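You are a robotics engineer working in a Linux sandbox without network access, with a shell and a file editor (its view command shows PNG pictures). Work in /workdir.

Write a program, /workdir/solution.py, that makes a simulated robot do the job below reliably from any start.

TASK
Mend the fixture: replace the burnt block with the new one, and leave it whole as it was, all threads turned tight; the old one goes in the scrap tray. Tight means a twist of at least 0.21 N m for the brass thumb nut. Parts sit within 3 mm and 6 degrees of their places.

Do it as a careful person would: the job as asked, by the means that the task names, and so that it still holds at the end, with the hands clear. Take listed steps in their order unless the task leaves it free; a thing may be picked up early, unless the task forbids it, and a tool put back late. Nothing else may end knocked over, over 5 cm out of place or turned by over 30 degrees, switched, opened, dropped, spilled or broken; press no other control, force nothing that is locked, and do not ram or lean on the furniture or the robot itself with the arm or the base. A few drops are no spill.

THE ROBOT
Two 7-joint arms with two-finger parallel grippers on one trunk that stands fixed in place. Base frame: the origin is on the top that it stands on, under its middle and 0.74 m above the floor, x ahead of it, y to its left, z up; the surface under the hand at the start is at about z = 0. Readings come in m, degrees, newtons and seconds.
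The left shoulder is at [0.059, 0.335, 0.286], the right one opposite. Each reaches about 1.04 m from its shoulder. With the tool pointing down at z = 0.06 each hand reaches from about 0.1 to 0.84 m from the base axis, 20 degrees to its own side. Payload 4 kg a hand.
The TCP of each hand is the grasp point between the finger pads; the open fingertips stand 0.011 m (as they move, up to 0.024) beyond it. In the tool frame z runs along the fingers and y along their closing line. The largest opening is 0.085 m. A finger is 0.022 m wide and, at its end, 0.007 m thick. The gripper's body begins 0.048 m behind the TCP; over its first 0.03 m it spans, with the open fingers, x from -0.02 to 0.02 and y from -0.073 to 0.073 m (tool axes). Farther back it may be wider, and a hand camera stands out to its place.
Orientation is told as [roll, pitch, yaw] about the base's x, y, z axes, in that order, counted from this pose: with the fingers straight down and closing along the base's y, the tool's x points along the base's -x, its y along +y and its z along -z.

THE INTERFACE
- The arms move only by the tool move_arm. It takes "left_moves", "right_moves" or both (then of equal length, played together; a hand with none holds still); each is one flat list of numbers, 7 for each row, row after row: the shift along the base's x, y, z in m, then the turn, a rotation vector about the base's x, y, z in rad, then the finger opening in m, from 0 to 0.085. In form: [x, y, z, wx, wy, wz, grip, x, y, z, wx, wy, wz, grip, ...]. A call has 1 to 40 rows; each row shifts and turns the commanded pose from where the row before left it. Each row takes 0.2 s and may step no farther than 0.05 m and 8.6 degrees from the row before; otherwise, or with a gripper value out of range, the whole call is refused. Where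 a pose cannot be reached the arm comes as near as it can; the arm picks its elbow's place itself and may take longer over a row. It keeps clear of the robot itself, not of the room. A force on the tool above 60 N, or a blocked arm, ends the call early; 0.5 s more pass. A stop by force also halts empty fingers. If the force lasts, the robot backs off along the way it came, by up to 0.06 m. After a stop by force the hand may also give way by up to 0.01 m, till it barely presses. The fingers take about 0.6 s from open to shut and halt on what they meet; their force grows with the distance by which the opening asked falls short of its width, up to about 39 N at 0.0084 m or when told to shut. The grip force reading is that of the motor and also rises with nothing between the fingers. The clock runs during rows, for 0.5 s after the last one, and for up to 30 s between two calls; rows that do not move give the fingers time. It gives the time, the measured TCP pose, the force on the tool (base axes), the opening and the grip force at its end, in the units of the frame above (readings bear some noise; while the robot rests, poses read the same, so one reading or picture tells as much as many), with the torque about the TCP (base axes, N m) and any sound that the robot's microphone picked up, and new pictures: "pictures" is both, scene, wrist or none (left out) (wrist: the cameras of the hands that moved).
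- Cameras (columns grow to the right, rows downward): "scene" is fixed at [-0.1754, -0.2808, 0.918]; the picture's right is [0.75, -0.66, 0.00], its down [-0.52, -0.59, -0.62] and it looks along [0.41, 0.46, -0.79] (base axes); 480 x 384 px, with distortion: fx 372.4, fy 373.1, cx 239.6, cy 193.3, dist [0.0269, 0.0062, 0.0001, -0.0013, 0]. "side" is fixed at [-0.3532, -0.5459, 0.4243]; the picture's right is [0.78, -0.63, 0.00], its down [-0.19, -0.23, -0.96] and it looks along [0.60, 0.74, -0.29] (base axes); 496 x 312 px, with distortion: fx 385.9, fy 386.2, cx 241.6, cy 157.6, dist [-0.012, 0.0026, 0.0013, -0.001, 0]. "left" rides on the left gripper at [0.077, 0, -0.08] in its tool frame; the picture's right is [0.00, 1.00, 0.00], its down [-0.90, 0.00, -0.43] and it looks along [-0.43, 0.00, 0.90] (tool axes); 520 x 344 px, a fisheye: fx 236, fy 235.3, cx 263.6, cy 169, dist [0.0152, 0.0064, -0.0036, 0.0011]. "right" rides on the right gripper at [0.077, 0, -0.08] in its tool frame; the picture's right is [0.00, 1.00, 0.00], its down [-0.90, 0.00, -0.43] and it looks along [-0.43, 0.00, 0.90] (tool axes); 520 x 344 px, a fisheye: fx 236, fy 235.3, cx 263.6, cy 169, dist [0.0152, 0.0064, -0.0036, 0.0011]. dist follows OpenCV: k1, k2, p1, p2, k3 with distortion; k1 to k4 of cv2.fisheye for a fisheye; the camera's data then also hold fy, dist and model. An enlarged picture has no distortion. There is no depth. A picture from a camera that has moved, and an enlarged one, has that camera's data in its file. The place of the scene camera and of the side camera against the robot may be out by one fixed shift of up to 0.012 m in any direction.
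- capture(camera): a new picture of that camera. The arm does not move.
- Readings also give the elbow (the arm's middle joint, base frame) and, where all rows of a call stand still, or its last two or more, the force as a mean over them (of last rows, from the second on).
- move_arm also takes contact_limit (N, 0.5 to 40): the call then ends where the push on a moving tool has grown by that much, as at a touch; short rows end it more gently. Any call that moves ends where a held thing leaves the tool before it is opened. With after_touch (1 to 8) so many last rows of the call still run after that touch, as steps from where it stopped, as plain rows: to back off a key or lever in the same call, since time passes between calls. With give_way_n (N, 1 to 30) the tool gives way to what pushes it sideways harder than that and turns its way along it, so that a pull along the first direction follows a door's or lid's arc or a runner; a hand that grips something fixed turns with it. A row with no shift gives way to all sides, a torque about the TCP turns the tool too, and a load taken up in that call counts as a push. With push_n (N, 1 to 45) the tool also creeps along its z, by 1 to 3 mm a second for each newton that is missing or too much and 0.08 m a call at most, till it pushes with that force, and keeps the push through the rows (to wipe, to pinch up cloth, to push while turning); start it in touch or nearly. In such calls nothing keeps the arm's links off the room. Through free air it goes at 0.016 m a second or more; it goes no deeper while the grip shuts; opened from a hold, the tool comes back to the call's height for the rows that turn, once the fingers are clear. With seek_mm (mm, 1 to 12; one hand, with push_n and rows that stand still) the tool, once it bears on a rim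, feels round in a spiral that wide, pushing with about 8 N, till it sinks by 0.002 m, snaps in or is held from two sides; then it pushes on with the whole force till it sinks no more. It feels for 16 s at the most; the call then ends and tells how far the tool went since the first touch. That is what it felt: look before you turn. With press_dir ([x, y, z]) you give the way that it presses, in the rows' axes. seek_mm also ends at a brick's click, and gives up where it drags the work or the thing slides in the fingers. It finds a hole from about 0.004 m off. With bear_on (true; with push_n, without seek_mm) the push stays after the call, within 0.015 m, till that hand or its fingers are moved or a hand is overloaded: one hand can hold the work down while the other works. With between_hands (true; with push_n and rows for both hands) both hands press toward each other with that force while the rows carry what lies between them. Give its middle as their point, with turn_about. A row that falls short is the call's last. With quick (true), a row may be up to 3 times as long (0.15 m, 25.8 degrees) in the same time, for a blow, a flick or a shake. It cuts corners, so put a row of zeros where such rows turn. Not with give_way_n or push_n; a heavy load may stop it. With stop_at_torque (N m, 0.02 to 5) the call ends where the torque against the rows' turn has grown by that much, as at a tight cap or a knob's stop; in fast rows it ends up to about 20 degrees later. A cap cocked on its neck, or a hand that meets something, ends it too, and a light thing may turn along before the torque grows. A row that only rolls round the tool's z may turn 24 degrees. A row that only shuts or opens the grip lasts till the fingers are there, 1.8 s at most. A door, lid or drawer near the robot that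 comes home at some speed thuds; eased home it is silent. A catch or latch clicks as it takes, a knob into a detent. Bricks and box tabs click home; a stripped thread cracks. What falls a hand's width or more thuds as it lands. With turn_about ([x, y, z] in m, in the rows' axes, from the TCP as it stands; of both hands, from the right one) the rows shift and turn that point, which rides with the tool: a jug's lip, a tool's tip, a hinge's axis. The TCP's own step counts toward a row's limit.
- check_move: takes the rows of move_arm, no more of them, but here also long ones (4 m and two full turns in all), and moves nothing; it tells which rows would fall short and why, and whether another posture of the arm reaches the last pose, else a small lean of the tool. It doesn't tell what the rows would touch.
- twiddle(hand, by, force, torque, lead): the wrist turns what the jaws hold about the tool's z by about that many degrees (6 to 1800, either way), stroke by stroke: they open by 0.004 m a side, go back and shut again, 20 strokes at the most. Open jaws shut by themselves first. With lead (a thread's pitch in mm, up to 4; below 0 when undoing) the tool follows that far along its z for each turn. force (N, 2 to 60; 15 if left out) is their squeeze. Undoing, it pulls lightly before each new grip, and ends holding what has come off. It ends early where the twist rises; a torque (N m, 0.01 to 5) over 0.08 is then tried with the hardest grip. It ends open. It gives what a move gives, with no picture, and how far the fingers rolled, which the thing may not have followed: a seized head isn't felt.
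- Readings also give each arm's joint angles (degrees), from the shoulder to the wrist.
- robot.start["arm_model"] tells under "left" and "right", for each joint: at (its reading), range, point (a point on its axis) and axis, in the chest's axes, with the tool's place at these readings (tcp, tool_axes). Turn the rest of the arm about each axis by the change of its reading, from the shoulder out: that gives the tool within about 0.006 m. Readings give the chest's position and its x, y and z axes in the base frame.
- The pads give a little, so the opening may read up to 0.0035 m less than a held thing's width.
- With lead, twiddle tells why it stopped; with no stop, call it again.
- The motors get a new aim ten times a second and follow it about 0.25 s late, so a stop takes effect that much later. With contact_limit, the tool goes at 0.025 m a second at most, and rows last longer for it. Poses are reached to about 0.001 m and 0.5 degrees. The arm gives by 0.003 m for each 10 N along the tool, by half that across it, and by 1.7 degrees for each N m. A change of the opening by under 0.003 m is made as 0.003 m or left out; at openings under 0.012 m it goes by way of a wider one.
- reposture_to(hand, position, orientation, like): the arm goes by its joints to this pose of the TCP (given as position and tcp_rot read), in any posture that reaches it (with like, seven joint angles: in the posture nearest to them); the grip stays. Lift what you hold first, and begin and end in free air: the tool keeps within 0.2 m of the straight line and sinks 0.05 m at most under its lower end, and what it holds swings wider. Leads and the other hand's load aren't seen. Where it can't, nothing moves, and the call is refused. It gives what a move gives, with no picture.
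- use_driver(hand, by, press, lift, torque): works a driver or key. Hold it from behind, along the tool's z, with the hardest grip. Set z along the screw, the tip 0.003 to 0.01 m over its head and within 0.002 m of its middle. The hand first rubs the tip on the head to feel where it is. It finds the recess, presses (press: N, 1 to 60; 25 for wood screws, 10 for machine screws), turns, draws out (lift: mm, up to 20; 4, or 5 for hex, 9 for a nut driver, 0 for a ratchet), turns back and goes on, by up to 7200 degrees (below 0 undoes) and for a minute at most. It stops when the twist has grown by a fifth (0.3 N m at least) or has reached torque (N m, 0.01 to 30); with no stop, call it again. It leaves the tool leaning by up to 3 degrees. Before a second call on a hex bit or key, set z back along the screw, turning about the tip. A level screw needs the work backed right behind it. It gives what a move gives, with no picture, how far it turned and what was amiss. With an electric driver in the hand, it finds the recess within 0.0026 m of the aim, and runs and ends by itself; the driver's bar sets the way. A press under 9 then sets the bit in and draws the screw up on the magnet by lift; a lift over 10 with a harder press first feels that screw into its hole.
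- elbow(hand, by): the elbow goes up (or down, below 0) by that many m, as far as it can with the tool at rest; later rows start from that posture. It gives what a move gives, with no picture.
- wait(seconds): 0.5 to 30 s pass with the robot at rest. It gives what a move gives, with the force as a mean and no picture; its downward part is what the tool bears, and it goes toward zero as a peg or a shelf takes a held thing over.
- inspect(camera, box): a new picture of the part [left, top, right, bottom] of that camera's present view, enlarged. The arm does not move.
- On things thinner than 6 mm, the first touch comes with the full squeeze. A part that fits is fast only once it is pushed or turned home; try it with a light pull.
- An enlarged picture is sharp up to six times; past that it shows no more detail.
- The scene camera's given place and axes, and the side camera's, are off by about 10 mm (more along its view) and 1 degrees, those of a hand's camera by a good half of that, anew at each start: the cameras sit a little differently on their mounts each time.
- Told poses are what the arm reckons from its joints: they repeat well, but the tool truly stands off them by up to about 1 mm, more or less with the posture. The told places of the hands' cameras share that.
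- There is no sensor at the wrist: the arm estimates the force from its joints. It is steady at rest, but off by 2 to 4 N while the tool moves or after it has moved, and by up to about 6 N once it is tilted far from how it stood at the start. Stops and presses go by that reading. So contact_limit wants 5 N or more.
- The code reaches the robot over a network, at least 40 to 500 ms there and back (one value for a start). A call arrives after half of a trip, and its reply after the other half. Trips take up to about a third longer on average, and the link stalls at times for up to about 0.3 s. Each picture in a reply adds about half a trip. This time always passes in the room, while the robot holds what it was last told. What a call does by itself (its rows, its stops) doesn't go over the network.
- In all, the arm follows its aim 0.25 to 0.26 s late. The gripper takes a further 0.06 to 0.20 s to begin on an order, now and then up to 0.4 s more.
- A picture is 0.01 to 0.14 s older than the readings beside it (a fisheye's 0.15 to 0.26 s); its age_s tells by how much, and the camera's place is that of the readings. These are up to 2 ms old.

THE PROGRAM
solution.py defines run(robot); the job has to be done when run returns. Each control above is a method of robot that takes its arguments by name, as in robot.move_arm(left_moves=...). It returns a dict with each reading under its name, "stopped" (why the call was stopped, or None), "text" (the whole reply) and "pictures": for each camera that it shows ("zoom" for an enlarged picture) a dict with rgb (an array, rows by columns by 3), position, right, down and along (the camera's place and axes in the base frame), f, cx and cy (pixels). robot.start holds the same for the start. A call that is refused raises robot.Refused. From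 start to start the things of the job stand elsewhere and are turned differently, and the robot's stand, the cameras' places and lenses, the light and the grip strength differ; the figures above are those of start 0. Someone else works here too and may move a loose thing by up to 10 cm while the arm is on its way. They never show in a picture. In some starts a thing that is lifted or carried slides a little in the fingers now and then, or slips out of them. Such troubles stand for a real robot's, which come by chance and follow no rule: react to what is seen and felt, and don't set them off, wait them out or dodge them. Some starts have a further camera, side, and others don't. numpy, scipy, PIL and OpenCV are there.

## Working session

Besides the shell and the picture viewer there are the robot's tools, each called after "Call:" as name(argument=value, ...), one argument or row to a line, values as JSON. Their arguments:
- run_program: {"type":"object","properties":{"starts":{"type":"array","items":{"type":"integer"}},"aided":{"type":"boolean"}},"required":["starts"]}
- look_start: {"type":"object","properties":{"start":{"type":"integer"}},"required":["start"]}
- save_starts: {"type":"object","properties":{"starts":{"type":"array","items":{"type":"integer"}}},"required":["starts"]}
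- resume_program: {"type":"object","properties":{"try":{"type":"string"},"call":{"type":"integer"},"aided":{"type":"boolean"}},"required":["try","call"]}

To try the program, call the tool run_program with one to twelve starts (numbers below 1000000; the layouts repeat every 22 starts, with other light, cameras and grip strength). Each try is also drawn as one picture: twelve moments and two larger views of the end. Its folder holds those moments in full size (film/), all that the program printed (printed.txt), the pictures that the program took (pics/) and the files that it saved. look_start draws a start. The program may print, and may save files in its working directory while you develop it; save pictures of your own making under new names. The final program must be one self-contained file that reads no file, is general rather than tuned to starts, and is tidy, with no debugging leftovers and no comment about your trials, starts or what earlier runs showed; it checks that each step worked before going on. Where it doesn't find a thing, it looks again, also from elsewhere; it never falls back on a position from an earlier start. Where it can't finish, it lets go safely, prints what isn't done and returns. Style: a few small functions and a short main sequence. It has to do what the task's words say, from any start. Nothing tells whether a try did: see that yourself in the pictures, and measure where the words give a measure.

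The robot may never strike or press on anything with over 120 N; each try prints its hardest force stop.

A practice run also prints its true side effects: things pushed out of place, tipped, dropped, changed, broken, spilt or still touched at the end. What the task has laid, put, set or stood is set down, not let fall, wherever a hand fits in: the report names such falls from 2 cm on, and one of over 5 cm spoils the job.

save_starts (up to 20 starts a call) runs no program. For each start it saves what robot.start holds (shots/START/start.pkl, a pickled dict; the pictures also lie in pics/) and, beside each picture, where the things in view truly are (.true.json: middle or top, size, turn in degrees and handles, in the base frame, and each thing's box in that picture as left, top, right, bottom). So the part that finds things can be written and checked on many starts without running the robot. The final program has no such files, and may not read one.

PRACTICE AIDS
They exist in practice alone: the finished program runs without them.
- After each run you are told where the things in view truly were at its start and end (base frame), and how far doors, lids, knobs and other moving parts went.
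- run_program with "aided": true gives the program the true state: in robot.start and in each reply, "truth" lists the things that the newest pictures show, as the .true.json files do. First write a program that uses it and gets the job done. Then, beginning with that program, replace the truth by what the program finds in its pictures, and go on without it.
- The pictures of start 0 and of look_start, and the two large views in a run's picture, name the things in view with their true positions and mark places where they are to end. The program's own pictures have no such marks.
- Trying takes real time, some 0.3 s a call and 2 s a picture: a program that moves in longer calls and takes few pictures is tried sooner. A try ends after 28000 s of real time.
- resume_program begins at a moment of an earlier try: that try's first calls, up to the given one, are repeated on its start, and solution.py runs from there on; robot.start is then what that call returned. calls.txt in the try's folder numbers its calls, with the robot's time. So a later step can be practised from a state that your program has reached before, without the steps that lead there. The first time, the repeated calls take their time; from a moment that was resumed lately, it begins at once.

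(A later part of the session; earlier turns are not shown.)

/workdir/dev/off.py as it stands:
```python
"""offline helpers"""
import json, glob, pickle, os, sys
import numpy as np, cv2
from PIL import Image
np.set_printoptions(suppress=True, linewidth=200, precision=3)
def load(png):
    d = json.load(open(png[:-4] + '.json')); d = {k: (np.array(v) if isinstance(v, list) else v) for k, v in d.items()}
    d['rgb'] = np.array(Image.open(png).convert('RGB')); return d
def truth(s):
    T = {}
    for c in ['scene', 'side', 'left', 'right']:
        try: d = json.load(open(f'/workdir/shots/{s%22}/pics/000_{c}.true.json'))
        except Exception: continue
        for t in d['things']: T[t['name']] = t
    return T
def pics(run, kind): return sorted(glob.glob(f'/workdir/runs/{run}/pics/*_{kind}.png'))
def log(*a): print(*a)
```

```bash
cd /workdir; cat dev/dbg.py dev/drop.py; cat dev/lg.sh; cat dev/ld.py
```

```text
# ---- debug wrappers (dev only) ----
import pickle, time, functools, warnings
warnings.filterwarnings('ignore', message='Gimbal')
np.set_printoptions(suppress=True, linewidth=200)
_f = open('log.txt', 'w')
def log(*a): print(*a, file=_f, flush=True)
TRUTH, STATE = {}, dict(tag='', part=None, job=None, t=0)
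NAMES = {'nest plate': 'blue nest plate', 'spacer': 'black spacer', 'thumb nut': 'brass thumb nut'}
RISE = {'fixture base': 0.019, 'new block': 0.003, 'burnt block': 0.003, 'nest plate': 0.002, 'press bar': -0.013, 'thumb nut': -0.0027}
def note_truth(reply):
    seen = {}
    for t in reply.get('truth', []) or []:
        if 'drawer' not in t['name'] and 'centre' in t: seen.setdefault(t['name'], []).append(t)
    TRUTH.update(seen)
def show(part, at=None):
    at = part.frame if at is None else at
    c = (at @ [0, 0, RISE.get(part.name, 0), 1])[:3]; ts = TRUTH.get(NAMES.get(part.name, part.name), []); out = ''
    if ts:
        t = min(ts, key=lambda t: np.linalg.norm(c - t['centre']))
        out = f"e {((t['centre'] - c) * 1000).round(1)}" + ('' if part.round else f" yaw {(t['yaw'] - np.degrees(pose_of(at)[5]) + 90) % 180 - 90:.1f}") + f" tilt {t.get('tilt')}"
    return f"{part.name} {(c * 1000).round().astype(int)} lean {np.degrees(lean(at)):.0f} {out}"
class Spy:
    def __init__(s, robot): s.r = robot; s.start = robot.start; s.Refused = robot.Refused
    def __getattr__(s, name):
        def call(**k):
            try: reply = getattr(s.r, name)(**k)
            except s.r.Refused as e: log('REFUSED', name, str(e)[:300]); raise
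            note_truth(reply); STATE['n'] = STATE.get('n', 0) + 1
            side = k.get('hand') or ('left' if 'left_moves' in k else 'right' if 'right_moves' in k else None)
            if side:
                get = lambda n: np.array(reply[side + '_' + n]); STATE['t'] = reply['time']
                extra = [l for l in reply['text'].split('\n') if not l.startswith(('left_', 'right_', 'chest', 'time', 'stop')) and 'joints allow' not in l]
                log('  ', side[0], STATE['n'], reply['time'], (get('position') * 1000).round(1), get('tcp_rot'), 'F', get('force'), 'T', get('wrist_torque')[2], 'o', round(float(get('opening')) * 1000, 1), get('gripper_force'),
                    'q', get('joint angles').round().astype(int), *([f'!{name}'] if name == 'twiddle' else ['!seek'] if 'seek_mm' in k else []), (reply['stopped'] or '').split('; the comm')[0].replace('the force on the tool changed by as much as was asked', 'CONTACT'), *[e[:300] for e in extra])
                if 'left the tool' in (reply['stopped'] or ''): print('DROP', STATE['part'].name, STATE['tag'], get('position'))
            return reply
        return call
def wrap_method(cls, name, before=None, after=None):
    inner = getattr(cls, name)
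    @functools.wraps(inner)
    def outer(*a, **k):
        old = STATE['tag']
        if before: before(*a, **k)
        try: out = inner(*a, **k)
        except Trouble as t:
            if not getattr(t, 'told', 0): t.told = 1; log('TROUBLE', t, '|', show(STATE['part']) if STATE['part'] else ''); STATE.setdefault('troubles', []).append(str(t))
            raise
        finally: STATE['tag'] = old
        if after: after(out, *a, **k)
        return out
    setattr(cls, name, outer)
def tagged(name, which=0):
    def before(job, *a, **k):
        STATE['tag'] = name; STATE['job'] = job
        if which is not None: STATE['part'] = a[which]
        if name in ('bring', 'undo', 'tighten', 'find'): log('==', name, a[0].name, STATE['t'])
    return before
def kept(view, arm, points=None):
    part = STATE['part']
    if part is None or not hasattr(view, 'picture'): return
    job = STATE['job']
    with open('kept.pkl', 'ab') as f:
        pickle.dump(dict(tag=STATE['tag'], name=part.name, at=part.frame, mount=arm.mount, colour=arm.bench_colour, hand=arm.frame, truth=dict(TRUTH), zoom=points is not None, side=arm.side,
                         parts=[(p.name, p.frame, p is part, p.on is job.base) for p in job.bench.parts], fixed=job.bench.fixed.astype(np.float16) if STATE['tag'] == 'find' and points is None else None,
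                         picture={k: v for k, v in view.picture.items() if k != 'rgb'}, png=cv2.imencode('.png', view.picture['rgb'])[1]), f)
wrap_method(Arm, 'look', after=kept)
wrap_method(Part, 'fit', after=lambda out, part, views, at, *a, **k: STATE['tag'] not in ('calibrate', 'refit') and log('fit', STATE['tag'], len(views), show(part, out[1]), 'by', ((out[1] - at)[:3, 3] * 1000).round(1), 'seen', round(out[0], 2)))
wrap_method(Part, 'refit', lambda *a, **k: STATE.update(tag='refit'), lambda out, part, views, at, *a, **k: log('refit', STATE['tag'], len(views), *a[1:], show(part, out[1]), 'by', ((out[1] - at)[:3, 3] * 1000).round(1), 'seen', round(out[0], 2)))
wrap_method(Bench, 'search', after=lambda out, bench, views, part, *a: log('search', show(part, out[1]), round(float(out[0]), 2)))
wrap_method(Job, 'survey', tagged('survey', None), lambda out, job: log('main', job.main.side))
wrap_method(Job, 'calibrate', tagged('calibrate'), lambda out, job, thing, arm: log('calib', arm.side, show(thing), (pose_of(arm.mount) * 1000).round(1)))
wrap_method(Job, 'keep_room', after=lambda out, job: log('kept', [(w, p.mean(0).round(2)) for w, p in job.bench.kept]))
wrap_method(Job, 'plan', after=lambda out, job, part, goals, on=None: log('plan', len(goals), *([out[0].side, 'from', pose_of(part.frame @ out[1]).round(2), 'to', pose_of(out[2] @ out[1]).round(2)] if out else ['none'])))
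wrap_method(Job, 'travel')
for n in ('bring', 'undo', 'tighten', 'locate'): wrap_method(Job, n, tagged(n))
wrap_method(Job, 'find', tagged('find'), lambda out, job, part: log('FOUND', show(part)))
for n in ('pick', 'put'): wrap_method(Job, n, tagged(n, 1))
_run = run
def run(robot):
    try: _run(Spy(robot))
    except Exception as e:
        import traceback; log(traceback.format_exc()); print('CRASH', repr(e)[:150], [(f.name, f.lineno) for f in traceback.extract_tb(e.__traceback__) if f.name != 'outer'][-3:])
    print('t', STATE['t'], 'troubles', [t[:40] for t in STATE.get('troubles', [])][:8])

# ---- forced drops (dev only) ----
CHANCE = dict.fromkeys(['thumb nut', 'spacer', 'nest plate', 'press bar', 'new block', 'burnt block'], 0.6)
_get = Spy.__getattr__
def _getattr(s, name):
    call = _get(s, name)
    if name != 'move_arm': return call
    def move(**k):
        if not STATE.get('armed') or STATE['tag'] != 'put': return call(**k)
        key = [n for n in k if n.endswith('_moves')][0]; rows = np.reshape(k[key], (-1, 7)); STATE['armed'] = 0
        gap = rows[0, 6]; rows = rows[:int(STATE['rng'].integers(1, len(rows))) + 3].copy(); rows[-3:, 6] = min(gap + 0.022, 0.085)
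        call(**{key: rows.ravel().tolist()}); reply = dict(call(**{key: [0.0] * 6 + [gap]})); reply['stopped'] = 'the held thing left the tool'
        log('FORCED', STATE['part'].name, np.round(reply[key[:-5] + 'position'], 3)); STATE['dropped'] = 1
        return reply
    return move
Spy.__getattr__ = _getattr
_insist = Job.insist
def insist(job, step, part, *where):
    if step.__name__ == 'tighten': return
    rng = STATE.setdefault('rng', np.random.default_rng(int(job.robot.start['pictures']['scene']['rgb'].sum()) + SEED))
    STATE.update(armed=step.__name__ == 'bring' and rng.random() < CHANCE[part.name], dropped=0, first=None); n = len(STATE.setdefault('troubles', [])); t = STATE['t']
    try: _insist(job, step, part, *where); out = 'ok'
    except Trouble as e:
        out = 'FAIL'; job.let_go()
        if part.on in job.arms: part.note(part.frame)
    if STATE['dropped'] or len(STATE['troubles']) > n: log('OUT', out, part.name, 'back' if where else 'off', 'drop' * STATE['dropped'], round(STATE['t'] - t), '|', STATE['first'], '|', [x.replace(part.name, '')[:24] for x in STATE['troubles'][n + STATE['dropped']:]][:5])
    if out == 'FAIL' and where and part.name not in ('thumb nut', 'burnt block'): raise Trouble('stop')
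Job.insist = insist
def _first(out, job, part):
    if not STATE.get('first'): STATE['first'] = show(part)[len(part.name):]
wrap_method(Job, 'find', after=_first)
SEED = 1
#!/bin/bash
# lg.sh run [width]: short log
grep -v -E "^   [lr] .*\] $" runs/$1/log.txt | sed 's/ q \[[^]]*\]//; s/  */ /g; s/\[ /[/g; s/stopped in row/row/; s/([a-z]* hand)//' | cut -c1-${2:-170}
import sys,types; sys.path.insert(0,'/workdir/dev')
from kp import *
np.set_printoptions(suppress=True, linewidth=200, precision=3)
for f in ('p0','p1','p2','p3','p4'): exec(compile(open(f'/workdir/dev/{f}.py').read(),f,'exec'))
def view(k):
    p=dict(k['picture']); p['rgb']=rgb(k); return View(p,types.SimpleNamespace(mount=k['mount'],bench_colour=k['colour']))
JOBPARTS=None
def parts():
    r=types.SimpleNamespace(start=pickle.load(open('/workdir/shots/0/start.pkl','rb'))); j=Job(r)
    return {p.name:p for p in [j.tray,j.base,j.new,*j.riders]}
PART=parts()
NAMES = {'nest plate': 'blue nest plate', 'spacer': 'black spacer', 'thumb nut': 'brass thumb nut'}
RISE = {'fixture base': 0.019, 'new block': 0.003, 'burnt block': 0.003, 'nest plate': 0.002, 'press bar': -0.013, 'thumb nut': -0.0027}
def drawn(v,part,at,cls=False):
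    im=(np.dstack([v.classes[part.colour].clip(0,1)*255]*3) if cls else v.picture['rgb']).astype(np.uint8).copy(); e=v.edges(part,at,0.001); m=abs(v.misfit(e,at))<0.0007
    for p,c,g in zip(v.project(placed(at,e[0])),e[3],m): cv2.circle(im,tuple(int(x) for x in p),3,(0,255,0) if c>.6 and g else (255,0,0) if c>.6 else (0,128,255),-1)
    return im
```

```bash
cd /workdir; for s in 38 41 46; do echo == $s; grep -E "^(OUT|TROUBLE|FOUND|FORCED)" runs/026_start$s/log.txt | cut -c1-170 | head -50; done
```

```text
== 38
FORCED thumb nut [0.232 0.156 0.135]
TROUBLE the arm was stopped on its way | thumb nut [232 156 116] lean 0 e [-28.5 -16.9 -51.3] tilt 90
FOUND thumb nut [205 139  65] lean 90 e [-0.5  0.5  0. ] tilt 90
TROUBLE the arm was stopped on its way | thumb nut [ 297 -491   67] lean 2 e [0.2 0.2 0.5] tilt 2
TROUBLE the arm was stopped on its way | thumb nut [ 298 -442  117] lean 43 e [-0.5 -0.4  0.6] tilt 43
TROUBLE the arm was stopped on its way | thumb nut [ 295 -385  144] lean 60 e [-0.1 -1.1  0.1] tilt 60
TROUBLE the arm was stopped on its way | thumb nut [ 294 -385  168] lean 60 e [-0.5 -0.4 -0. ] tilt 60
TROUBLE the arm was stopped on its way | thumb nut [ 294 -383  180] lean 60 e [ 0.2 -1.2  0.4] tilt 60
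TROUBLE the arm was stopped on its way | thumb nut [ 293 -384  181] lean 60 e [-0.2 -1.3  0.4] tilt 60
TROUBLE the arm was stopped on its way | thumb nut [ 292 -502   79] lean 1 e [-0.3  0.3  0.9] tilt 1
TROUBLE the arm was stopped on its way | thumb nut [ 293 -499  160] lean 23 e [-0.4 -0.3  1.1] tilt 23
TROUBLE the arm was stopped on its way | thumb nut [ 293 -497  166] lean 23 e [ 0.1 -0.8  0.6] tilt 23
TROUBLE the arm was stopped on its way | thumb nut [ 293 -496  174] lean 22 e [ 0.3 -0.9  1.2] tilt 23
OUT FAIL thumb nut off drop 159 |  [205 139  65] lean 90 e [-0.5  0.5  0. ] tilt 90 | ['the arm was stopped on i', 'the arm was stopped on i', 'the arm was stopped on i',
TROUBLE the arm was stopped on its way | thumb nut [165 219 133] lean 0 e [-0.8  0.6  0. ] tilt 0
TROUBLE the arm was stopped on its way | thumb nut [165 219 133] lean 0 e [-0.8  0.6  0. ] tilt 0
TROUBLE the arm was stopped on its way | thumb nut [165 219 133] lean 0 e [-0.8  0.6  0. ] tilt 0
TROUBLE the arm was stopped on its way | thumb nut [165 219 133] lean 0 e [-0.8  0.6  0. ] tilt 0
TROUBLE the arm was stopped on its way | thumb nut [165 219 133] lean 0 e [-0.8  0.6  0. ] tilt 0
TROUBLE the arm was stopped on its way | thumb nut [165 219 133] lean 0 e [-0.8  0.6  0. ] tilt 0
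TROUBLE the arm was stopped on its way | thumb nut [165 219 133] lean 0 e [-0.8  0.6  0. ] tilt 0
TROUBLE the arm was stopped on its way | thumb nut [165 219 133] lean 0 e [-0.8  0.6  0. ] tilt 0
TROUBLE the arm was stopped on its way | thumb nut [165 219 133] lean 0 e [-0.8  0.6  0. ] tilt 0
TROUBLE the arm was stopped on its way | thumb nut [165 219 133] lean 0 e [-0.8  0.6  0. ] tilt 0
TROUBLE the arm was stopped on its way | thumb nut [165 219 133] lean 0 e [-0.8  0.6  0. ] tilt 0
TROUBLE the arm was stopped on its way | thumb nut [165 219 133] lean 0 e [-0.8  0.6  0. ] tilt 0
OUT FAIL thumb nut off  65 | None | ['the arm was stopped on i', 'the arm was stopped on i', 'the arm was stopped on i', 'the arm was stopped on i', 'the arm was stopped 
TROUBLE the arm was stopped on its way | thumb nut [165 219 133] lean 0 e [-0.8  0.6  0. ] tilt 0
TROUBLE the arm was stopped on its way | thumb nut [165 219 133] lean 0 e [-0.8  0.6  0. ] tilt 0
TROUBLE the arm was stopped on its way | thumb nut [165 219 133] lean 0 e [-0.8  0.6  0. ] tilt 0
TROUBLE the arm was stopped on its way | thumb nut [165 219 133] lean 0 e [-0.8  0.6  0. ] tilt 0
TROUBLE the arm was stopped on its way | thumb nut [165 219 133] lean 0 e [-0.8  0.6  0. ] tilt 0
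TROUBLE the arm was stopped on its way | thumb nut [165 219 133] lean 0 e [-0.8  0.6  0. ] tilt 0
TROUBLE the arm was stopped on its way | thumb nut [165 219 133] lean 0 e [-0.8  0.6  0. ] tilt 0
TROUBLE the arm was stopped on its way | thumb nut [165 219 133] lean 0 e [-0.8  0.6  0. ] tilt 0
TROUBLE the arm was stopped on its way | thumb nut [165 219 133] lean 0 e [-0.8  0.6  0. ] tilt 0
TROUBLE the arm was stopped on its way | thumb nut [165 219 133] lean 0 e [-0.8  0.6  0. ] tilt 0
TROUBLE the arm was stopped on its way | thumb nut [165 219 133] lean 0 e [-0.8  0.6  0. ] tilt 0
TROUBLE the arm was stopped on its way | thumb nut [165 219 133] lean 0 e [-0.8  0.6  0. ] tilt 0
OUT FAIL thumb nut off  66 | None | ['the arm was stopped on i', 'the arm was stopped on i', 'the arm was stopped on i', 'the arm was stopped on i', 'the arm was stopped 
TROUBLE the arm was stopped on its way | press bar [156 145 112] lean 0 e [-0.4  0.2  0. ] yaw -0.6 tilt 0
TROUBLE the arm was stopped on its way | press bar [156 145 112] lean 0 e [-0.4  0.2  0. ] yaw -0.6 tilt 0
TROUBLE the arm was stopped on its way | press bar [156 145 112] lean 0 e [-0.4  0.2  0. ] yaw -0.6 tilt 0
TROUBLE the arm was stopped on its way | press bar [156 145 112] lean 0 e [-0.4  0.2  0. ] yaw -0.6 tilt 0
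TROUBLE the arm was stopped on its way | press bar [156 145 112] lean 0 e [-0.4  0.2  0. ] yaw -0.6 tilt 0
TROUBLE the arm was stopped on its way | press bar [156 145 112] lean 0 e [-0.4  0.2  0. ] yaw -0.6 tilt 0
TROUBLE the arm was stopped on its way | press bar [156 145 112] lean 0 e [-0.4  0.2  0. ] yaw -0.6 tilt 0
TROUBLE the arm was stopped on its way | press bar [156 145 112] lean 0 e [-0.4  0.2  0. ] yaw -0.6 tilt 0
TROUBLE the arm was stopped on its way | press bar [156 145 112] lean 0 e [-0.4  0.2  0. ] yaw -0.6 tilt 0
TROUBLE the arm was stopped on its way | press bar [156 145 112] lean 0 e [-0.4  0.2  0. ] yaw -0.6 tilt 0
== 41
TROUBLE there is no way to move the new block | new block [  73 -208   15] lean 0 e [ 7.5 -0.5  0. ] yaw 1.2 tilt 0
FOUND new block [  80 -208   15] lean 0 e [-0.4  0.2  0. ] yaw -0.2 tilt 0
TROUBLE there is no way to move the new block | new block [  80 -208   15] lean 0 e [-0.4  0.2  0. ] yaw -0.2 tilt 0
FOUND new block [  80 -208   15] lean 0 e [-0.4  0.2  0. ] yaw -0.3 tilt 0
TROUBLE there is no way to move the new block | new block [  80 -208   15] lean 0 e [-0.4  0.2  0. ] yaw -0.3 tilt 0
FOUND new block [  80 -208   15] lean 0 e [-0.4  0.3  0. ] yaw -0.3 tilt 0
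TROUBLE there is no way to move the new block | new block [  80 -208   15] lean 0 e [-0.4  0.3  0. ] yaw -0.3 tilt 0
FOUND new block [  80 -208   15] lean 0 e [-0.4  0.3  0. ] yaw -0.3 tilt 0
TROUBLE there is no way to move the new block | new block [  80 -208   15] lean 0 e [-0.4  0.3  0. ] yaw -0.3 tilt 0
FOUND new block [  80 -208   15] lean 0 e [-0.5  0.1  0. ] yaw -0.2 tilt 0
TROUBLE there is no way to move the new block | new block [  80 -208   15] lean 0 e [-0.5  0.1  0. ] yaw -0.2 tilt 0
FOUND new block [  80 -208   15] lean 0 e [-0.3  0.3 -0. ] yaw -0.2 tilt 0
TROUBLE there is no way to move the new block | new block [  80 -208   15] lean 0 e [-0.3  0.3 -0. ] yaw -0.2 tilt 0
FOUND new block [  80 -208   15] lean 0 e [-0.4  0.4  0. ] yaw -0.2 tilt 0
TROUBLE there is no way to move the new block | new block [  80 -208   15] lean 0 e [-0.4  0.4  0. ] yaw -0.2 tilt 0
FOUND new block [  80 -208   15] lean 0 e [-0.5  0.4  0. ] yaw -0.2 tilt 0
TROUBLE there is no way to move the new block | new block [  80 -208   15] lean 0 e [-0.5  0.4  0. ] yaw -0.2 tilt 0
FOUND new block [  80 -208   15] lean 0 e [-0.4  0.2  0. ] yaw -0.2 tilt 0
TROUBLE there is no way to move the new block | new block [  80 -208   15] lean 0 e [-0.4  0.2  0. ] yaw -0.2 tilt 0
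FOUND new block [  81 -208   15] lean 0 e [-0.6  0.1  0. ] yaw -0.3 tilt 0
TROUBLE there is no way to move the new block | new block [  81 -208   15] lean 0 e [-0.6  0.1  0. ] yaw -0.3 tilt 0
FOUND new block [  80 -208   15] lean 0 e [-0.3  0.2  0. ] yaw -0.2 tilt 0
TROUBLE there is no way to move the new block | new block [  80 -208   15] lean 0 e [-0.3  0.2  0. ] yaw -0.2 tilt 0
OUT FAIL new block off  436 |  [  80 -208   15] lean 0 e [-0.4  0.2  0. ] yaw -0.2 tilt 0 | ['there is no way to move ', 'there is no way to move ', 'there is no way to m
FORCED thumb nut [-0.004  0.167  0.056]
TROUBLE the arm was stopped on its way | thumb nut [ -4 167  37] lean 0 e [  4.2 -15.4 -28.9] tilt 180
FOUND thumb nut [  1 151   8] lean 0 e [-0.5  1.1  0. ] tilt 180
OUT ok thumb nut off drop 60 |  [  1 151   8] lean 0 e [-0.5  1.1  0. ] tilt 180 | []
FORCED thumb nut [0.257 0.272 0.058]
TROUBLE the arm was stopped on its way | thumb nut [257 272  39] lean 0 e [ -53.2 -178.    93.8] tilt 0
FOUND thumb nut [228 251   8] lean 0 e [ -24.  -157.2  125. ] tilt 0
OUT ok thumb nut off drop 58 |  [228 251   8] lean 0 e [ -24.  -157.2  125. ] tilt 0 | []
FORCED press bar [0.178 0.083 0.198]
TROUBLE the arm was stopped on its way | press bar [178  83 181] lean 0 e [-10.4 -55.3 -68.6] yaw 30.2 tilt 0
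FOUND press bar [124 117  -3] lean 2 e [ 43.7 -88.5 115.3] yaw 1.8 tilt 0
TROUBLE there is no way to move the press bar | press bar [124 117  -3] lean 2 e [ 43.7 -88.5 115.3] yaw 1.8 tilt 0
FOUND press bar [126 116  -2] lean 10 e [ 42.3 -87.6 114.2] yaw 1.8 tilt 0
TROUBLE there is no way to move the press bar | press bar [126 116  -2] lean 10 e [ 42.3 -87.6 114.2] yaw 1.8 tilt 0
FOUND press bar [125 116  -4] lean 1 e [ 43.4 -88.3 115.5] yaw 1.9 tilt 0
TROUBLE there is no way to move the press bar | press bar [125 116  -4] lean 1 e [ 43.4 -88.3 115.5] yaw 1.9 tilt 0
FOUND press bar [124 117  -3] lean 1 e [ 43.6 -88.6 115.3] yaw 1.9 tilt 0
TROUBLE there is no way to move the press bar | press bar [124 117  -3] lean 1 e [ 43.6 -88.6 115.3] yaw 1.9 tilt 0
FOUND press bar [124 117  -3] lean 3 e [ 43.9 -88.8 115.3] yaw 1.8 tilt 0
TROUBLE there is no way to move the press bar | press bar [124 117  -3] lean 3 e [ 43.9 -88.8 115.3] yaw 1.8 tilt 0
FOUND press bar [124 116  -3] lean 2 e [ 43.7 -88.5 115. ] yaw 1.9 tilt 0
TROUBLE there is no way to move the press bar | press bar [124 116  -3] lean 2 e [ 43.7 -88.5 115. ] yaw 1.9 tilt 0
FOUND press bar [124 116  -3] lean 1 e [ 43.6 -88.5 115. ] yaw 1.9 tilt 0
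TROUBLE there is no way to move the press bar | press bar [124 116  -3] lean 1 e [ 43.6 -88.5 115. ] yaw 1.9 tilt 0
FOUND press bar [124 117  -3] lean 1 e [ 43.9 -88.6 115.3] yaw 1.9 tilt 0
TROUBLE there is no way to move the press bar | press bar [124 117  -3] lean 1 e [ 43.9 -88.6 115.3] yaw 1.9 tilt 0
== 46
TROUBLE the new block has been moved | new block [292 425  15] lean 0 e [ 1.  -0.1  0. ] yaw 0.2 tilt 0
OUT ok new block off  37 | None | ['the  has been moved']
FORCED thumb nut [0.197 0.541 0.185]
TROUBLE the arm was stopped on its way | thumb nut [197 541 167] lean 0 e [-31.3 -43.2 -26.6] tilt 0
FOUND thumb nut [165 498 141] lean 0 e [ 1.1  0.5 -0.6] tilt 0
TROUBLE the thumb nut did not come away | thumb nut [165 497 141] lean 0 e [-1.   0.1 -0.6] tilt 0
FOUND thumb nut [163 496 141] lean 0 e [ 0.9  0.6 -0.8] tilt 0
TROUBLE the thumb nut did not come away | thumb nut [161 495 141] lean 0 e [ 2.   0.7 -0.8] tilt 0
FOUND thumb nut [162 496 141] lean 0 e [ 0.8  0.3 -1. ] tilt 0
TROUBLE the thumb nut did not come away | thumb nut [161 496 141] lean 0 e [ 0.8  0.3 -1. ] tilt 0
FOUND thumb nut [162 495 141] lean 0 e [ 0.5  0.7 -1.5] tilt 0
TROUBLE the thumb nut did not come away | thumb nut [160 494 141] lean 0 e [ 1.4  1.3 -1.5] tilt 0
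FOUND thumb nut [161 495 141] lean 0 e [ 0.2 -0.1 -1.3] tilt 0
TROUBLE the thumb nut did not come away | thumb nut [161 496 141] lean 0 e [-0.3 -0.5 -1.3] tilt 0
FOUND thumb nut [160 495 141] lean 0 e [ 0.8  0.1 -0.8] tilt 0
TROUBLE the thumb nut did not come away | thumb nut [160 495 141] lean 0 e [-0.9 -0.8 -0.8] tilt 0
FOUND thumb nut [158 494 141] lean 0 e [ 0.9  0.1 -0.8] tilt 0
TROUBLE the thumb nut did not come away | thumb nut [156 493 141] lean 0 e [ 0.2  0.  -0.8] tilt 0
FOUND thumb nut [155 493 141] lean 0 e [ 0.8  0.3 -1.1] tilt 0
TROUBLE the thumb nut did not come away | thumb nut [152 491 141] lean 0 e [ 1.6  0.5 -1.1] tilt 0
FOUND thumb nut [153 492 141] lean 0 e [ 0.5  0.1 -1. ] tilt 0
TROUBLE the thumb nut did not come away | thumb nut [152 491 141] lean 0 e [ 1.9  1.  -1. ] tilt 0
FOUND thumb nut [153 492 141] lean 0 e [ 1.1  0.3 -1.1] tilt 0
TROUBLE the thumb nut did not come away | thumb nut [152 492 141] lean 0 e [-0.1 -0.7 -1.1] tilt 0
FOUND thumb nut [152 491 141] lean 0 e [ 0.4 -0.  -0.8] tilt 0
TROUBLE the thumb nut did not come away | thumb nut [150 491 141] lean 0 e [ 1.6  0.4 -0.8] tilt 0
OUT FAIL thumb nut off drop 507 |  [165 498 141] lean 0 e [ 1.1  0.5 -0.6] tilt 0 | ['the  did not come away', 'the  did not come away', 'the  did not come away', 'the  d
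FORCED thumb nut [0.21  0.683 0.129]
TROUBLE the arm was stopped on its way | thumb nut [210 683 110] lean 0 e [  45.4   10.8 -102.2] tilt 0
FOUND thumb nut [256 693  19] lean 152 e [ -0.6   1.5 -11.3] tilt 0
TROUBLE the thumb nut does not rest where it was put | thumb nut [155 781  13] lean 90 e [-21.  -7.  -5.] tilt 0
FOUND thumb nut [134 774  12] lean 3 e [ 0.1  0.5 -4.4] tilt 0
TROUBLE the thumb nut does not rest where it was put | thumb nut [153 780   8] lean 0 e [-1.5  1.   0. ] tilt 0
FOUND thumb nut [150 781   8] lean 0 e [0.6 0.4 0. ] tilt 0
TROUBLE the thumb nut did not come away | thumb nut [150 781  21] lean 0 e [ -0.4  -0.  -13.3] tilt 0
FOUND thumb nut [150 781   8] lean 0 e [0.4 0.5 0. ] tilt 0
OUT ok thumb nut off drop 218 |  [256 693  19] lean 152 e [ -0.6   1.5 -11.3] tilt 0 | ['the  does not rest where', 'the  does not rest where', 'the  did not come away']
TROUBLE the press bar did not come away | press bar [143 565 112] lean 0 e [ 0.7  0.8 16. ] yaw -0.4 tilt 7
FOUND press bar [143 566 112] lean 0 e [ 0.8  0.4 -0.3] yaw -0.6 tilt 0
TROUBLE the press bar did not come away | press bar [143 565 112] lean 0 e [ 0.9  0.6 11.7] yaw -0.6 tilt 7
TROUBLE the press bar is not to be seen | press bar [143 565 112] lean 0 e [ 0.9  0.6 11.7] yaw -0.6 tilt 7
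TROUBLE the press bar is not to be seen | press bar [143 565 112] lean 0 e [ 0.9  0.6 11.7] yaw -0.6 tilt 7
FOUND press bar [143 566 125] lean 7 e [ 1.  -0.  -0.8] yaw -0.7 tilt 7
TROUBLE the press bar did not come away | press bar [143 566 125] lean 7 e [1.  0.3 0.2] yaw -0.6 tilt 7
TROUBLE the press bar is not to be seen | press bar [143 566 125] lean 7 e [1.  0.3 1.2] yaw -0.6 tilt 7
TROUBLE the press bar is not to be seen | press bar [143 566 125] lean 7 e [1.  0.3 1.2] yaw -0.6 tilt 7
FOUND press bar [143 565 125] lean 8 e [1.4 0.5 0.5] yaw -0.5 tilt 7
TROUBLE the press bar did not come away | press bar [143 566 125] lean 8 e [1.1 0.4 0.5] yaw -0.5 tilt 8
TROUBLE the press bar is not to be seen | press bar [143 566 125] lean 8 e [1.1 0.4 0.5] yaw -0.5 tilt 8
TROUBLE the press bar is not to be seen | press bar [143 566 125] lean 8 e [1.1 0.4 0.5] yaw -0.5 tilt 8
```

```bash
cd /workdir; grep -n "TROUBLE the arm was stopped" runs/026_start38/log.txt | cut -d: -f1 | head -14 | tr '\n' ' '; n=$(grep -n "TROUBLE the arm was stopped" runs/026_start38/log.txt | cut -d: -f1 | sed -n 2p); sed -n "$((n-16)),$((n+10))p" runs/026_start38/log.txt | sed 's/  */ /g; s/\[ /[/g' | cut -c1-330
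```

```text
413 477 482 488 494 499 504 509 514 520 526 535 541 546 == bring thumb nut 793.7
plan 654 right from [-0.03 0.17 0.03 0. -0.52 -3.14] to [0.29 -0.48 0.02 -0. 1.05 1.57]
 r 430 797.6 [-30.5 167.1 119.1] [0.3 -29.9 179.7] F [-0.2 -0.3 1.2] T 0.0 o 42.8 0.0 q [74 42 -14 92 -26 52 -68] 
refit locate 1 thumb nut [-43 168 13] lean 90 e [0.8 0.4 0. ] tilt 90 by [-0.6 0.1 0. ] seen 1.0
 r 432 799.7 [-31. 167. 65.] [0.4 -29.9 179.7] F [-1.7 1.1 2.5] T 0.02 o 42.8 0.0 q [74 48 -15 94 -27 46 -64] 
 r 433 800.9 [-30.9 168.2 65.3] [0. -30.3 179.3] F [-0.9 -0.6 2.9] T -0.07 o 42.8 0.1 q [73 48 -15 95 -27 46 -64] 
 r 434 802.2 [-30.5 168. 65.7] [-0.1 -29.9 179.7] F [-0.7 -0.5 1.7] T -0.04 o 42.8 0.1 q [73 47 -15 95 -27 46 -64] 
refit locate 1 thumb nut [-43 168 13] lean 90 e [1.1 0.4 0. ] tilt 90 by [-0.3 -0. 0. ] seen 0.99
 r 436 805.3 [-32. 166.5 28.8] [0. -29.9 178.2] F [-1.1 0.7 1.7] T 0.09 o 42.8 0.2 q [73 51 -15 96 -28 40 -62] 
 r 437 806.6 [-31.8 166.6 29. ] [0. -29.9 178.2] F [-1.1 0.7 1.6] T 0.1 o 42.8 0.1 q [73 51 -15 96 -28 40 -62] 
 r 438 807.8 [-31.3 167.6 29. ] [0. -29.9 177.7] F [-1. -0.2 1.9] T 0.01 o 42.8 0.0 q [73 51 -15 96 -29 40 -62] 
 r 439 809.1 [-31.4 167.6 28.9] [0. -29.9 177.7] F [-0.9 -0.2 1.9] T 0.01 o 42.8 0.1 q [73 51 -15 96 -29 40 -62] 
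 r 440 810.9 [-31.3 167.5 28.9] [0. -29.9 177.7] F [-1.6 0.1 1.1] T 0.05 o 25.9 36.7 q [73 51 -15 96 -29 40 -62] 
 r 441 812.3 [-31.5 167.1 41.8] [-0.4 -30.3 178.4] F [-0.3 -0.6 1. ] T -0.13 o 25.9 36.8 q [73 50 -16 96 -28 41 -62] 
 r 442 821.6 [258.8 -181.9 229.3] [0. -0.2 28.8] F [-0.4 0.2 -0.1] T 0.04 o 25.9 36.9 q [35 -3 -1 125 0 58 173] 
 r 443 829.9 [296.9 -475.9 79.7] [-1.4 58.3 88. ] F [-3.7 -3.1 -1.3] T 0.38 o 25.9 36.9 q [163 -74 124 142 76 107 149] stopped in row 21 (right hand): the arm was blocked (forearm on something outside) the right forearm leant on something, up to 65 N hardest press of base, trunk or arm so far: 61 N
TROUBLE the arm was stopped on its way | thumb nut [297 -491 67] lean 2 e [0.2 0.2 0.5] tilt 2
 r 444 831.4 [296.4 -476.1 149.1] [-1.4 58.3 88. ] F [-1.9 -3.5 -0.9] T 0.25 o 25.9 37.2 q [160 -61 113 142 66 108 158] the right forearm leant on something, up to 57 N hardest press of base, trunk or arm so far: 61 N
== bring thumb nut 831.4
plan 654 right from [0.3 -0.48 0.15 -0.02 1.02 1.54] to [0.31 -0.52 0.02 0. 1.05 1.57]
 r 445 834.7 [298.4 -438. 136.7] [-0.5 17.4 88.1] F [-0.3 -0.1 -0.5] T 0.1 o 25.9 36.9 q [127 -79 60 140 59 118 176] right hand out of reach, approached as far as the arm can: row 9 (row 9: joint 6, 7 at its end (1 is at the shoulder); short by 0.002 m and 3.0 degrees) hardest press of base, trunk or arm so far: 61 N
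TROUBLE the arm was stopped on its way | thumb nut [298 -442 117] lean 43 e [-0.5 -0.4 0.6] tilt 43
 r 446 835.8 [297.6 -436.7 146.8] [-0.8 17.6 87.6] F [-1.5 -0.7 -1.5] T 0.18 o 25.9 37.1 q [127 -77 59 139 57 117 175] right hand out of reach, approached as far as the arm can: row 1 (row 1: joint 6, 7 at its end (1 is at the shoulder); short by 0.022 m and 0.0 degrees) hardest press of base, trunk or arm so far: 61 N
 r 447 836.9 [298.7 -436.6 148.6] [-0.7 17.5 87.6] F [-1.4 0.2 -1.3] T 0.1 o 25.9 36.6 q [127 -77 58 138 57 117 176] right hand out of reach, approached as far as the arm can: row 1 (row 1: joint 6, 7 at its end (1 is at the shoulder); short by 0.036 m and 0.0 degrees) hardest press of base, trunk or arm so far: 61 N
== bring thumb nut 836.9
plan 654 right from [0.3 -0.44 0.15 -0.01 0.31 1.53] to [0.29 -0.48 0.02 0. 1.05 1.57]
 r 448 840.0 [295. -387.3 163.4] [-0.1 -0.1 88.3] F [-0.1 0.3 -1.4] T -0.08 o 25.9 36.7 q [126 -86 43 135 50 117 175] right hand out of reach, approached as far as the arm can: row 8 (row 8: joint 6, 7 at its end (1 is at the shoulder); short by 0.006 m and 0.0 degrees) hardest press of base, trunk or arm so far: 61 N
```

```bash
cd /workdir; grep -H DROP runs/0*/printed.txt | sed 's/runs\///; s/\/printed.txt//' | cut -c1-100; for s in 31 35 37 54 30; do echo == $s; grep -E "^OUT" runs/026_start$s/log.txt | cut -c1-210; done
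```

```text
016_start0:DROP nest plate 0.124
016_start5:DROP thumb nut 0.167
016_start8:DROP thumb nut 0.059
020_start0:DROP thumb nut put [0.1693 0.1269 0.1355]
020_start14:DROP thumb nut put [ 0.2753 -0.0387  0.1875]
025_start26:DROP nest plate pick [0.1999 0.5772 0.1367]
025_start33:DROP thumb nut put [0.2572 0.2056 0.1978]
026_start35:DROP thumb nut undo [0.2321 0.0457 0.179 ]
026_start35:DROP spacer put [ 0.2578 -0.3816  0.2379]
026_start35:DROP spacer put [ 0.3047 -0.3662  0.0946]
026_start35:DROP nest plate pick [0.1653 0.1507 0.0895]
026_start46:DROP thumb nut pick [0.1503 0.7811 0.0401]
== 31
OUT ok new block off  120 | None | ['the arm was stopped on i', 'the arm was stopped on i', 'the arm was stopped on i']
OUT FAIL thumb nut off drop 438 |  [195  59  65] lean 90 e [ 0.2 -0.9  0. ] tilt 90 | ['there is no way to move ', 'the  is not to be seen', 'the  is not to be seen', 'the  is not to be seen', 'the  is not to b
OUT FAIL spacer off drop 320 |  [248 170  10] lean 90 e [-0.5 -0.7 -1. ] tilt 90 | ['the arm was stopped on i', 'the arm was stopped on i', 'the arm was stopped on i', 'the arm was stopped on i', 'the arm was s
OUT FAIL spacer off  64 | None | ['the arm was stopped on i', 'the arm was stopped on i', 'the arm was stopped on i', 'the arm was stopped on i', 'the arm was stopped on i']
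OUT FAIL nest plate off  52 | None | ['the arm was stopped on i', 'the arm was stopped on i', 'the arm was stopped on i', 'the arm was stopped on i', 'the arm was stopped on i']
OUT FAIL burnt block back  40 | None | ['there is no way to move ', 'the arm was stopped on i', 'the arm was stopped on i', 'the arm was stopped on i', 'the arm was stopped on i']
OUT FAIL new block back drop 200 |  [ 247 -133   15] lean 0 e [ 0.1 -0.6  0. ] yaw -0.2 tilt 0 | ['the fingers met somethin', 'the fingers met somethin', 'the fingers met somethin', 'the fingers met somethin', 
== 35
OUT FAIL new block off  370 | None | ['the arm was stopped on i', 'the arm was stopped on i', 'the arm was stopped on i', 'the arm was stopped on i', 'the arm was stopped on i']
OUT ok thumb nut off  54 |  [232  45 141] lean 0 e [ 0.4 -0.3 -1. ] tilt 0 | ['the  did not go down']
OUT FAIL press bar off drop 420 | None | ['the  is not to be seen', 'the  is not to be seen', 'the  is not to be seen', 'the  is not to be seen', 'the  is not to be seen']
OUT ok spacer off drop 70 |  [153 189  67] lean 0 e [ 0.6 -0.3  0. ] tilt 0 | []
OUT FAIL spacer off drop 407 |  [251 -18  10] lean 90 e [ 1.1 -0.5 -1. ] tilt 90 | ['the  is not to be seen', 'the  is not to be seen', 'the  is not to be seen', 'the arm was stopped on i', 'the arm was stopped
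OUT ok burnt block back drop 128 |  [ 244 -210   17] lean 173 e [ 0.9 -1.8  1.7] yaw -0.3 tilt 180 | ['the  is not to be seen', 'the  is not to be seen']
OUT ok new block back drop 98 |  [205 130  76] lean 0 e [ 0.8 -0.5 -0.8] yaw 0.5 tilt 0 | ['the arm was stopped on i']
OUT FAIL nest plate back drop 211 |  [184 119  73] lean 40 e [0.8 0.3 0.4] yaw -0.1 tilt 39 | ['the arm was stopped on i', 'the arm was stopped on i', 'the fingers missed the ', 'the arm was stopped on i', 'the
== 37
OUT ok thumb nut off drop 70 |  [318 -27   8] lean 0 e [-1.5  1.   0. ] tilt 0 | []
OUT ok spacer off drop 101 |  [ 35 173  15] lean 0 e [-1.2  0.4  0. ] tilt 0 | ['the arm was stopped on i']
OUT ok spacer off drop 85 |  [224  85 101] lean 0 e [-1.3  1.  -0.8] tilt 0 | []
OUT ok burnt block back drop 55 |  [237 -78  19] lean 0 e [-1.1  1.  -0. ] yaw 0.1 tilt 0 | []
OUT ok nest plate back  81 |  [274 236   6] lean 0 e [-0.8  0.9  0. ] yaw 0.2 tilt 0 | ['the fingers missed the ']
OUT ok spacer back drop 94 |  [137  52  15] lean 0 e [-1.3  1.   0. ] tilt 0 | []
OUT ok spacer back drop 187 |  [-41 103  10] lean 90 e [-1.3  1.  -1. ] tilt 90 | []
OUT ok press bar back drop 104 |  [273 335  13] lean 0 e [-0.7  1.2 -0. ] yaw 0.1 tilt 0 | []
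OUT FAIL thumb nut back drop 315 |  [337  28  13] lean 90 e [-0.6  1.   0. ] tilt 90 | ['the arm was stopped on i', 'the arm was stopped on i', 'the arm was stopped on i', 'the arm was stopped on i', 'the arm w
OUT FAIL thumb nut back  63 | None | ['the arm was stopped on i', 'the arm was stopped on i', 'the arm was stopped on i', 'the arm was stopped on i', 'the arm was stopped on i']
== 54
OUT FAIL thumb nut off drop 418 |  [179 -14 139] lean 177 e [ 0.6  0.2 -6. ] tilt 0 | ['the  did not come away', 'the  is not to be seen', 'the arm was stopped on i', 'the arm was stopped on i', 'the arm was st
OUT ok thumb nut off drop 71 |  [ 181 -291    8] lean 0 e [ 0.5 -0.4  0. ] tilt 180 | []
OUT ok spacer off drop 172 |  [ 102 -105   10] lean 90 e [ 0.1 -0.5 -1. ] tilt 90 | ['the arm was stopped on i', 'the arm was stopped on i', 'the arm was stopped on i', 'the arm was stopped on i', 'the arm was 
OUT FAIL nest plate off drop 532 |  [ 100 -153    6] lean 0 e [0.6 0.  0. ] yaw -0.6 tilt 0 | ['the fingers missed the ', 'the fingers missed the ', 'the fingers missed the ', 'the fingers missed the ', 'the fi
OUT ok burnt block back drop 165 |  [201 -85  67] lean 0 e [ 0.6 -0.8  0. ] yaw -0.3 tilt 0 | ['the arm was stopped on i']
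OUT FAIL new block back drop 245 |  [  22 -127   15] lean 180 e [ 0.3 -0.   0. ] yaw 0.3 tilt 180 | ['the arm was stopped on i', 'the arm was stopped on i', 'the arm was stopped on i', 'the arm was stopped on i
== 30
OUT ok thumb nut off drop 72 |  [143  97   8] lean 0 e [-0.7 -0.5  0. ] tilt 0 | []
OUT ok press bar off drop 387 |  [266 139  -3] lean 3 e [-1.1 -0.5 15.6] yaw 0.3 tilt 180 | ['the  is not to be seen', 'the  is not where it was', 'the  is not to be seen', 'the  is not to be seen', 'the  does 
OUT ok spacer off drop 97 |  [120 -53  15] lean 0 e [-1. -1.  0.] tilt 0 | []
OUT ok spacer back drop 100 |  [ 32 152  15] lean 0 e [ 0.5 -0.6  0. ] tilt 0 | []
OUT ok spacer back drop 98 |  [222 254  15] lean 0 e [-0.1 -0.1  0. ] tilt 0 | []
OUT ok press bar back  216 |  [259 168  -3] lean 3 e [-0.5 -1.1 16. ] yaw 0.1 tilt 180 | ['the  is not where it was', 'the  is not to be seen', 'the  is not where it was', 'the  is not to be seen']
OUT ok thumb nut back drop 97 |  [ 83 117   8] lean 0 e [ 0.1 -0.5  0. ] tilt 0 | []
```

```bash
cd /workdir; cat dev/mock.py; ls runs/026_start41/pics | head -5; ls runs/026_start41
```

```text
import sys,re,time,types; sys.path.insert(0,'/workdir/dev')
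from off import *
from multiprocessing import Pool
LOG=[]
os.chdir('/tmp')
for f in ('p0','p1','p2','p3','p4','dbg'): exec(compile(open(f'/workdir/dev/{f}.py').read(),f,'exec'))
def log(*a): LOG.append(' '.join(map(str,a)))
Arm.look=Arm.look.__wrapped__; Part.fit=lambda p,views,at,*a,**k:(1,at)
class Robot:
    class Refused(Exception): pass
    def __init__(s,run,start):
        s.start=pickle.load(open(f'/workdir/shots/{start%22}/start.pkl','rb')); s.st=dict(s.start); s.run=run; s.job=None
    def reply(s,side):
        arm=[a for a in s.job.arms if a.side==side][0]
        H=frame(np.r_[s.st[side+'_position'],np.radians(s.st[side+'_tcp_rot'])]); q,m=arm.posture(H)
        s.st[side+'_joint angles']=np.degrees(q); s.st['fingers rolled']=0; s.st['text']='chest axes'; return dict(s.st)
    def move_arm(s,**k):
        side='left' if 'left_moves' in k else 'right'; rows=np.reshape(k[side+'_moves'],(-1,7)); assert len(rows)<=40
        assert (norm(rows[:,:3],axis=1)<=0.05).all() and (norm(rows[:,3:6],axis=1)<=0.15).all(), rows
        R=Rotation.from_euler('xyz',s.st[side+'_tcp_rot'],degrees=True)
        for r in rows: R=Rotation.from_rotvec(r[3:6])*R
        s.st[side+'_position']=s.st[side+'_position']+rows[:,:3].sum(0); s.st[side+'_tcp_rot']=R.as_euler('xyz',degrees=True); s.st['time']+=0.2*len(rows)+0.8
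        s.st[side+'_opening']=rows[-1,6]+0.008
        return s.reply(side)
    def reposture_to(s,hand,position,orientation,like):
        s.st[hand+'_position']=np.array(position); s.st[hand+'_tcp_rot']=orientation; s.st['time']+=5; return s.reply(hand)
    def twiddle(s,hand,**k): return dict(s.reply(hand),stopped='rose to the torque')
    def capture(s,camera): return {'pictures':{camera:load(pics(s.run,camera)[1 if s.run<'013' else 1])}}
def one(run):
    start=int(run.split('start')[1]); LOG.clear(); r=Robot(run,start); T=truth(start); t0=time.time(); errs=[]
    init=Job.__init__
    def init2(self,robot): init(self,robot); r.job=self
    def calibrate(self,thing,arm):
        arm.calibrated=True
        if thing is not self.base: return True
        for part,name in ((self.tray,'scrap tray'),(self.base,'fixture base'),(self.new,'new block')):
            t=T[name]; c=t.get('centre',t.get('top')); errs.append(f"{norm(part.frame[:2,3]-c[:2])*1000:.0f}/{(np.degrees(pose_of(part.frame)[5])-t['yaw']+90)%180-90:.0f}")
            part.note(shift(c[0],c[1],yaw=np.radians(t['yaw']))@part.lies[0])
        self.travel(self.main,self.upright(self.main,self.base.frame@shift(z=0.19),0),OPEN); return True
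    look=Arm.look
    Job.__init__=init2; Job.calibrate=calibrate; Job.locate=lambda *a:True
    Arm.look=lambda s,points=None: look(s) if points is None else types.SimpleNamespace(fit=lambda p,at,*a,**k:(at,1))
    import io,contextlib,traceback
    out=io.StringIO()
    with contextlib.redirect_stdout(out):
        try: globals()['run'](r)
        except Exception as e: print(repr(e)[:100],[(f.name,f.lineno) for f in traceback.extract_tb(e.__traceback__)][-3:])
    b=r.job.bench; b.update(); im=np.dstack([np.clip(b.heights/0.15,0,1)*255,b.bare*120,(b.heights>0)*90]).astype(np.uint8)[::-1,::-1][20:260,20:620]; Image.fromarray(im).save(f'/tmp/mock{start:02d}.png')
    open(f'/tmp/mock{start}.txt','w').write('\n'.join(LOG))
    plans=[l.split() for l in LOG if l.startswith('plan')]
    tilts=[round(np.degrees(max(abs(float(v)) for v in re.findall(r'-?\d+\.\d*',l)[3:5]+re.findall(r'-?\d+\.\d*',l)[9:11]))) if 'from' in l else '-' for l in LOG if l.startswith('plan')]
    return f"{start} {''.join(l[2][0] for l in plans)} {[t for t in tilts if t]} {errs} {[l for l in LOG if l.startswith('main')][0][:7]} {out.getvalue().strip()} cpu {time.time()-t0:.0f}"
if __name__=='__main__':
    runs=[os.path.basename(d) for a in sys.argv[1:] for d in sorted(glob.glob('/workdir/runs/'+a))]
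    with Pool(2,maxtasksperchild=1) as p:
        for o in p.imap(one,runs): print(o)
000_left.json
000_left.png
000_right.json
000_right.png
000_scene.json
calls.txt
film
film.png
kept.pkl
log.txt
pics
printed.txt
solution.py
```

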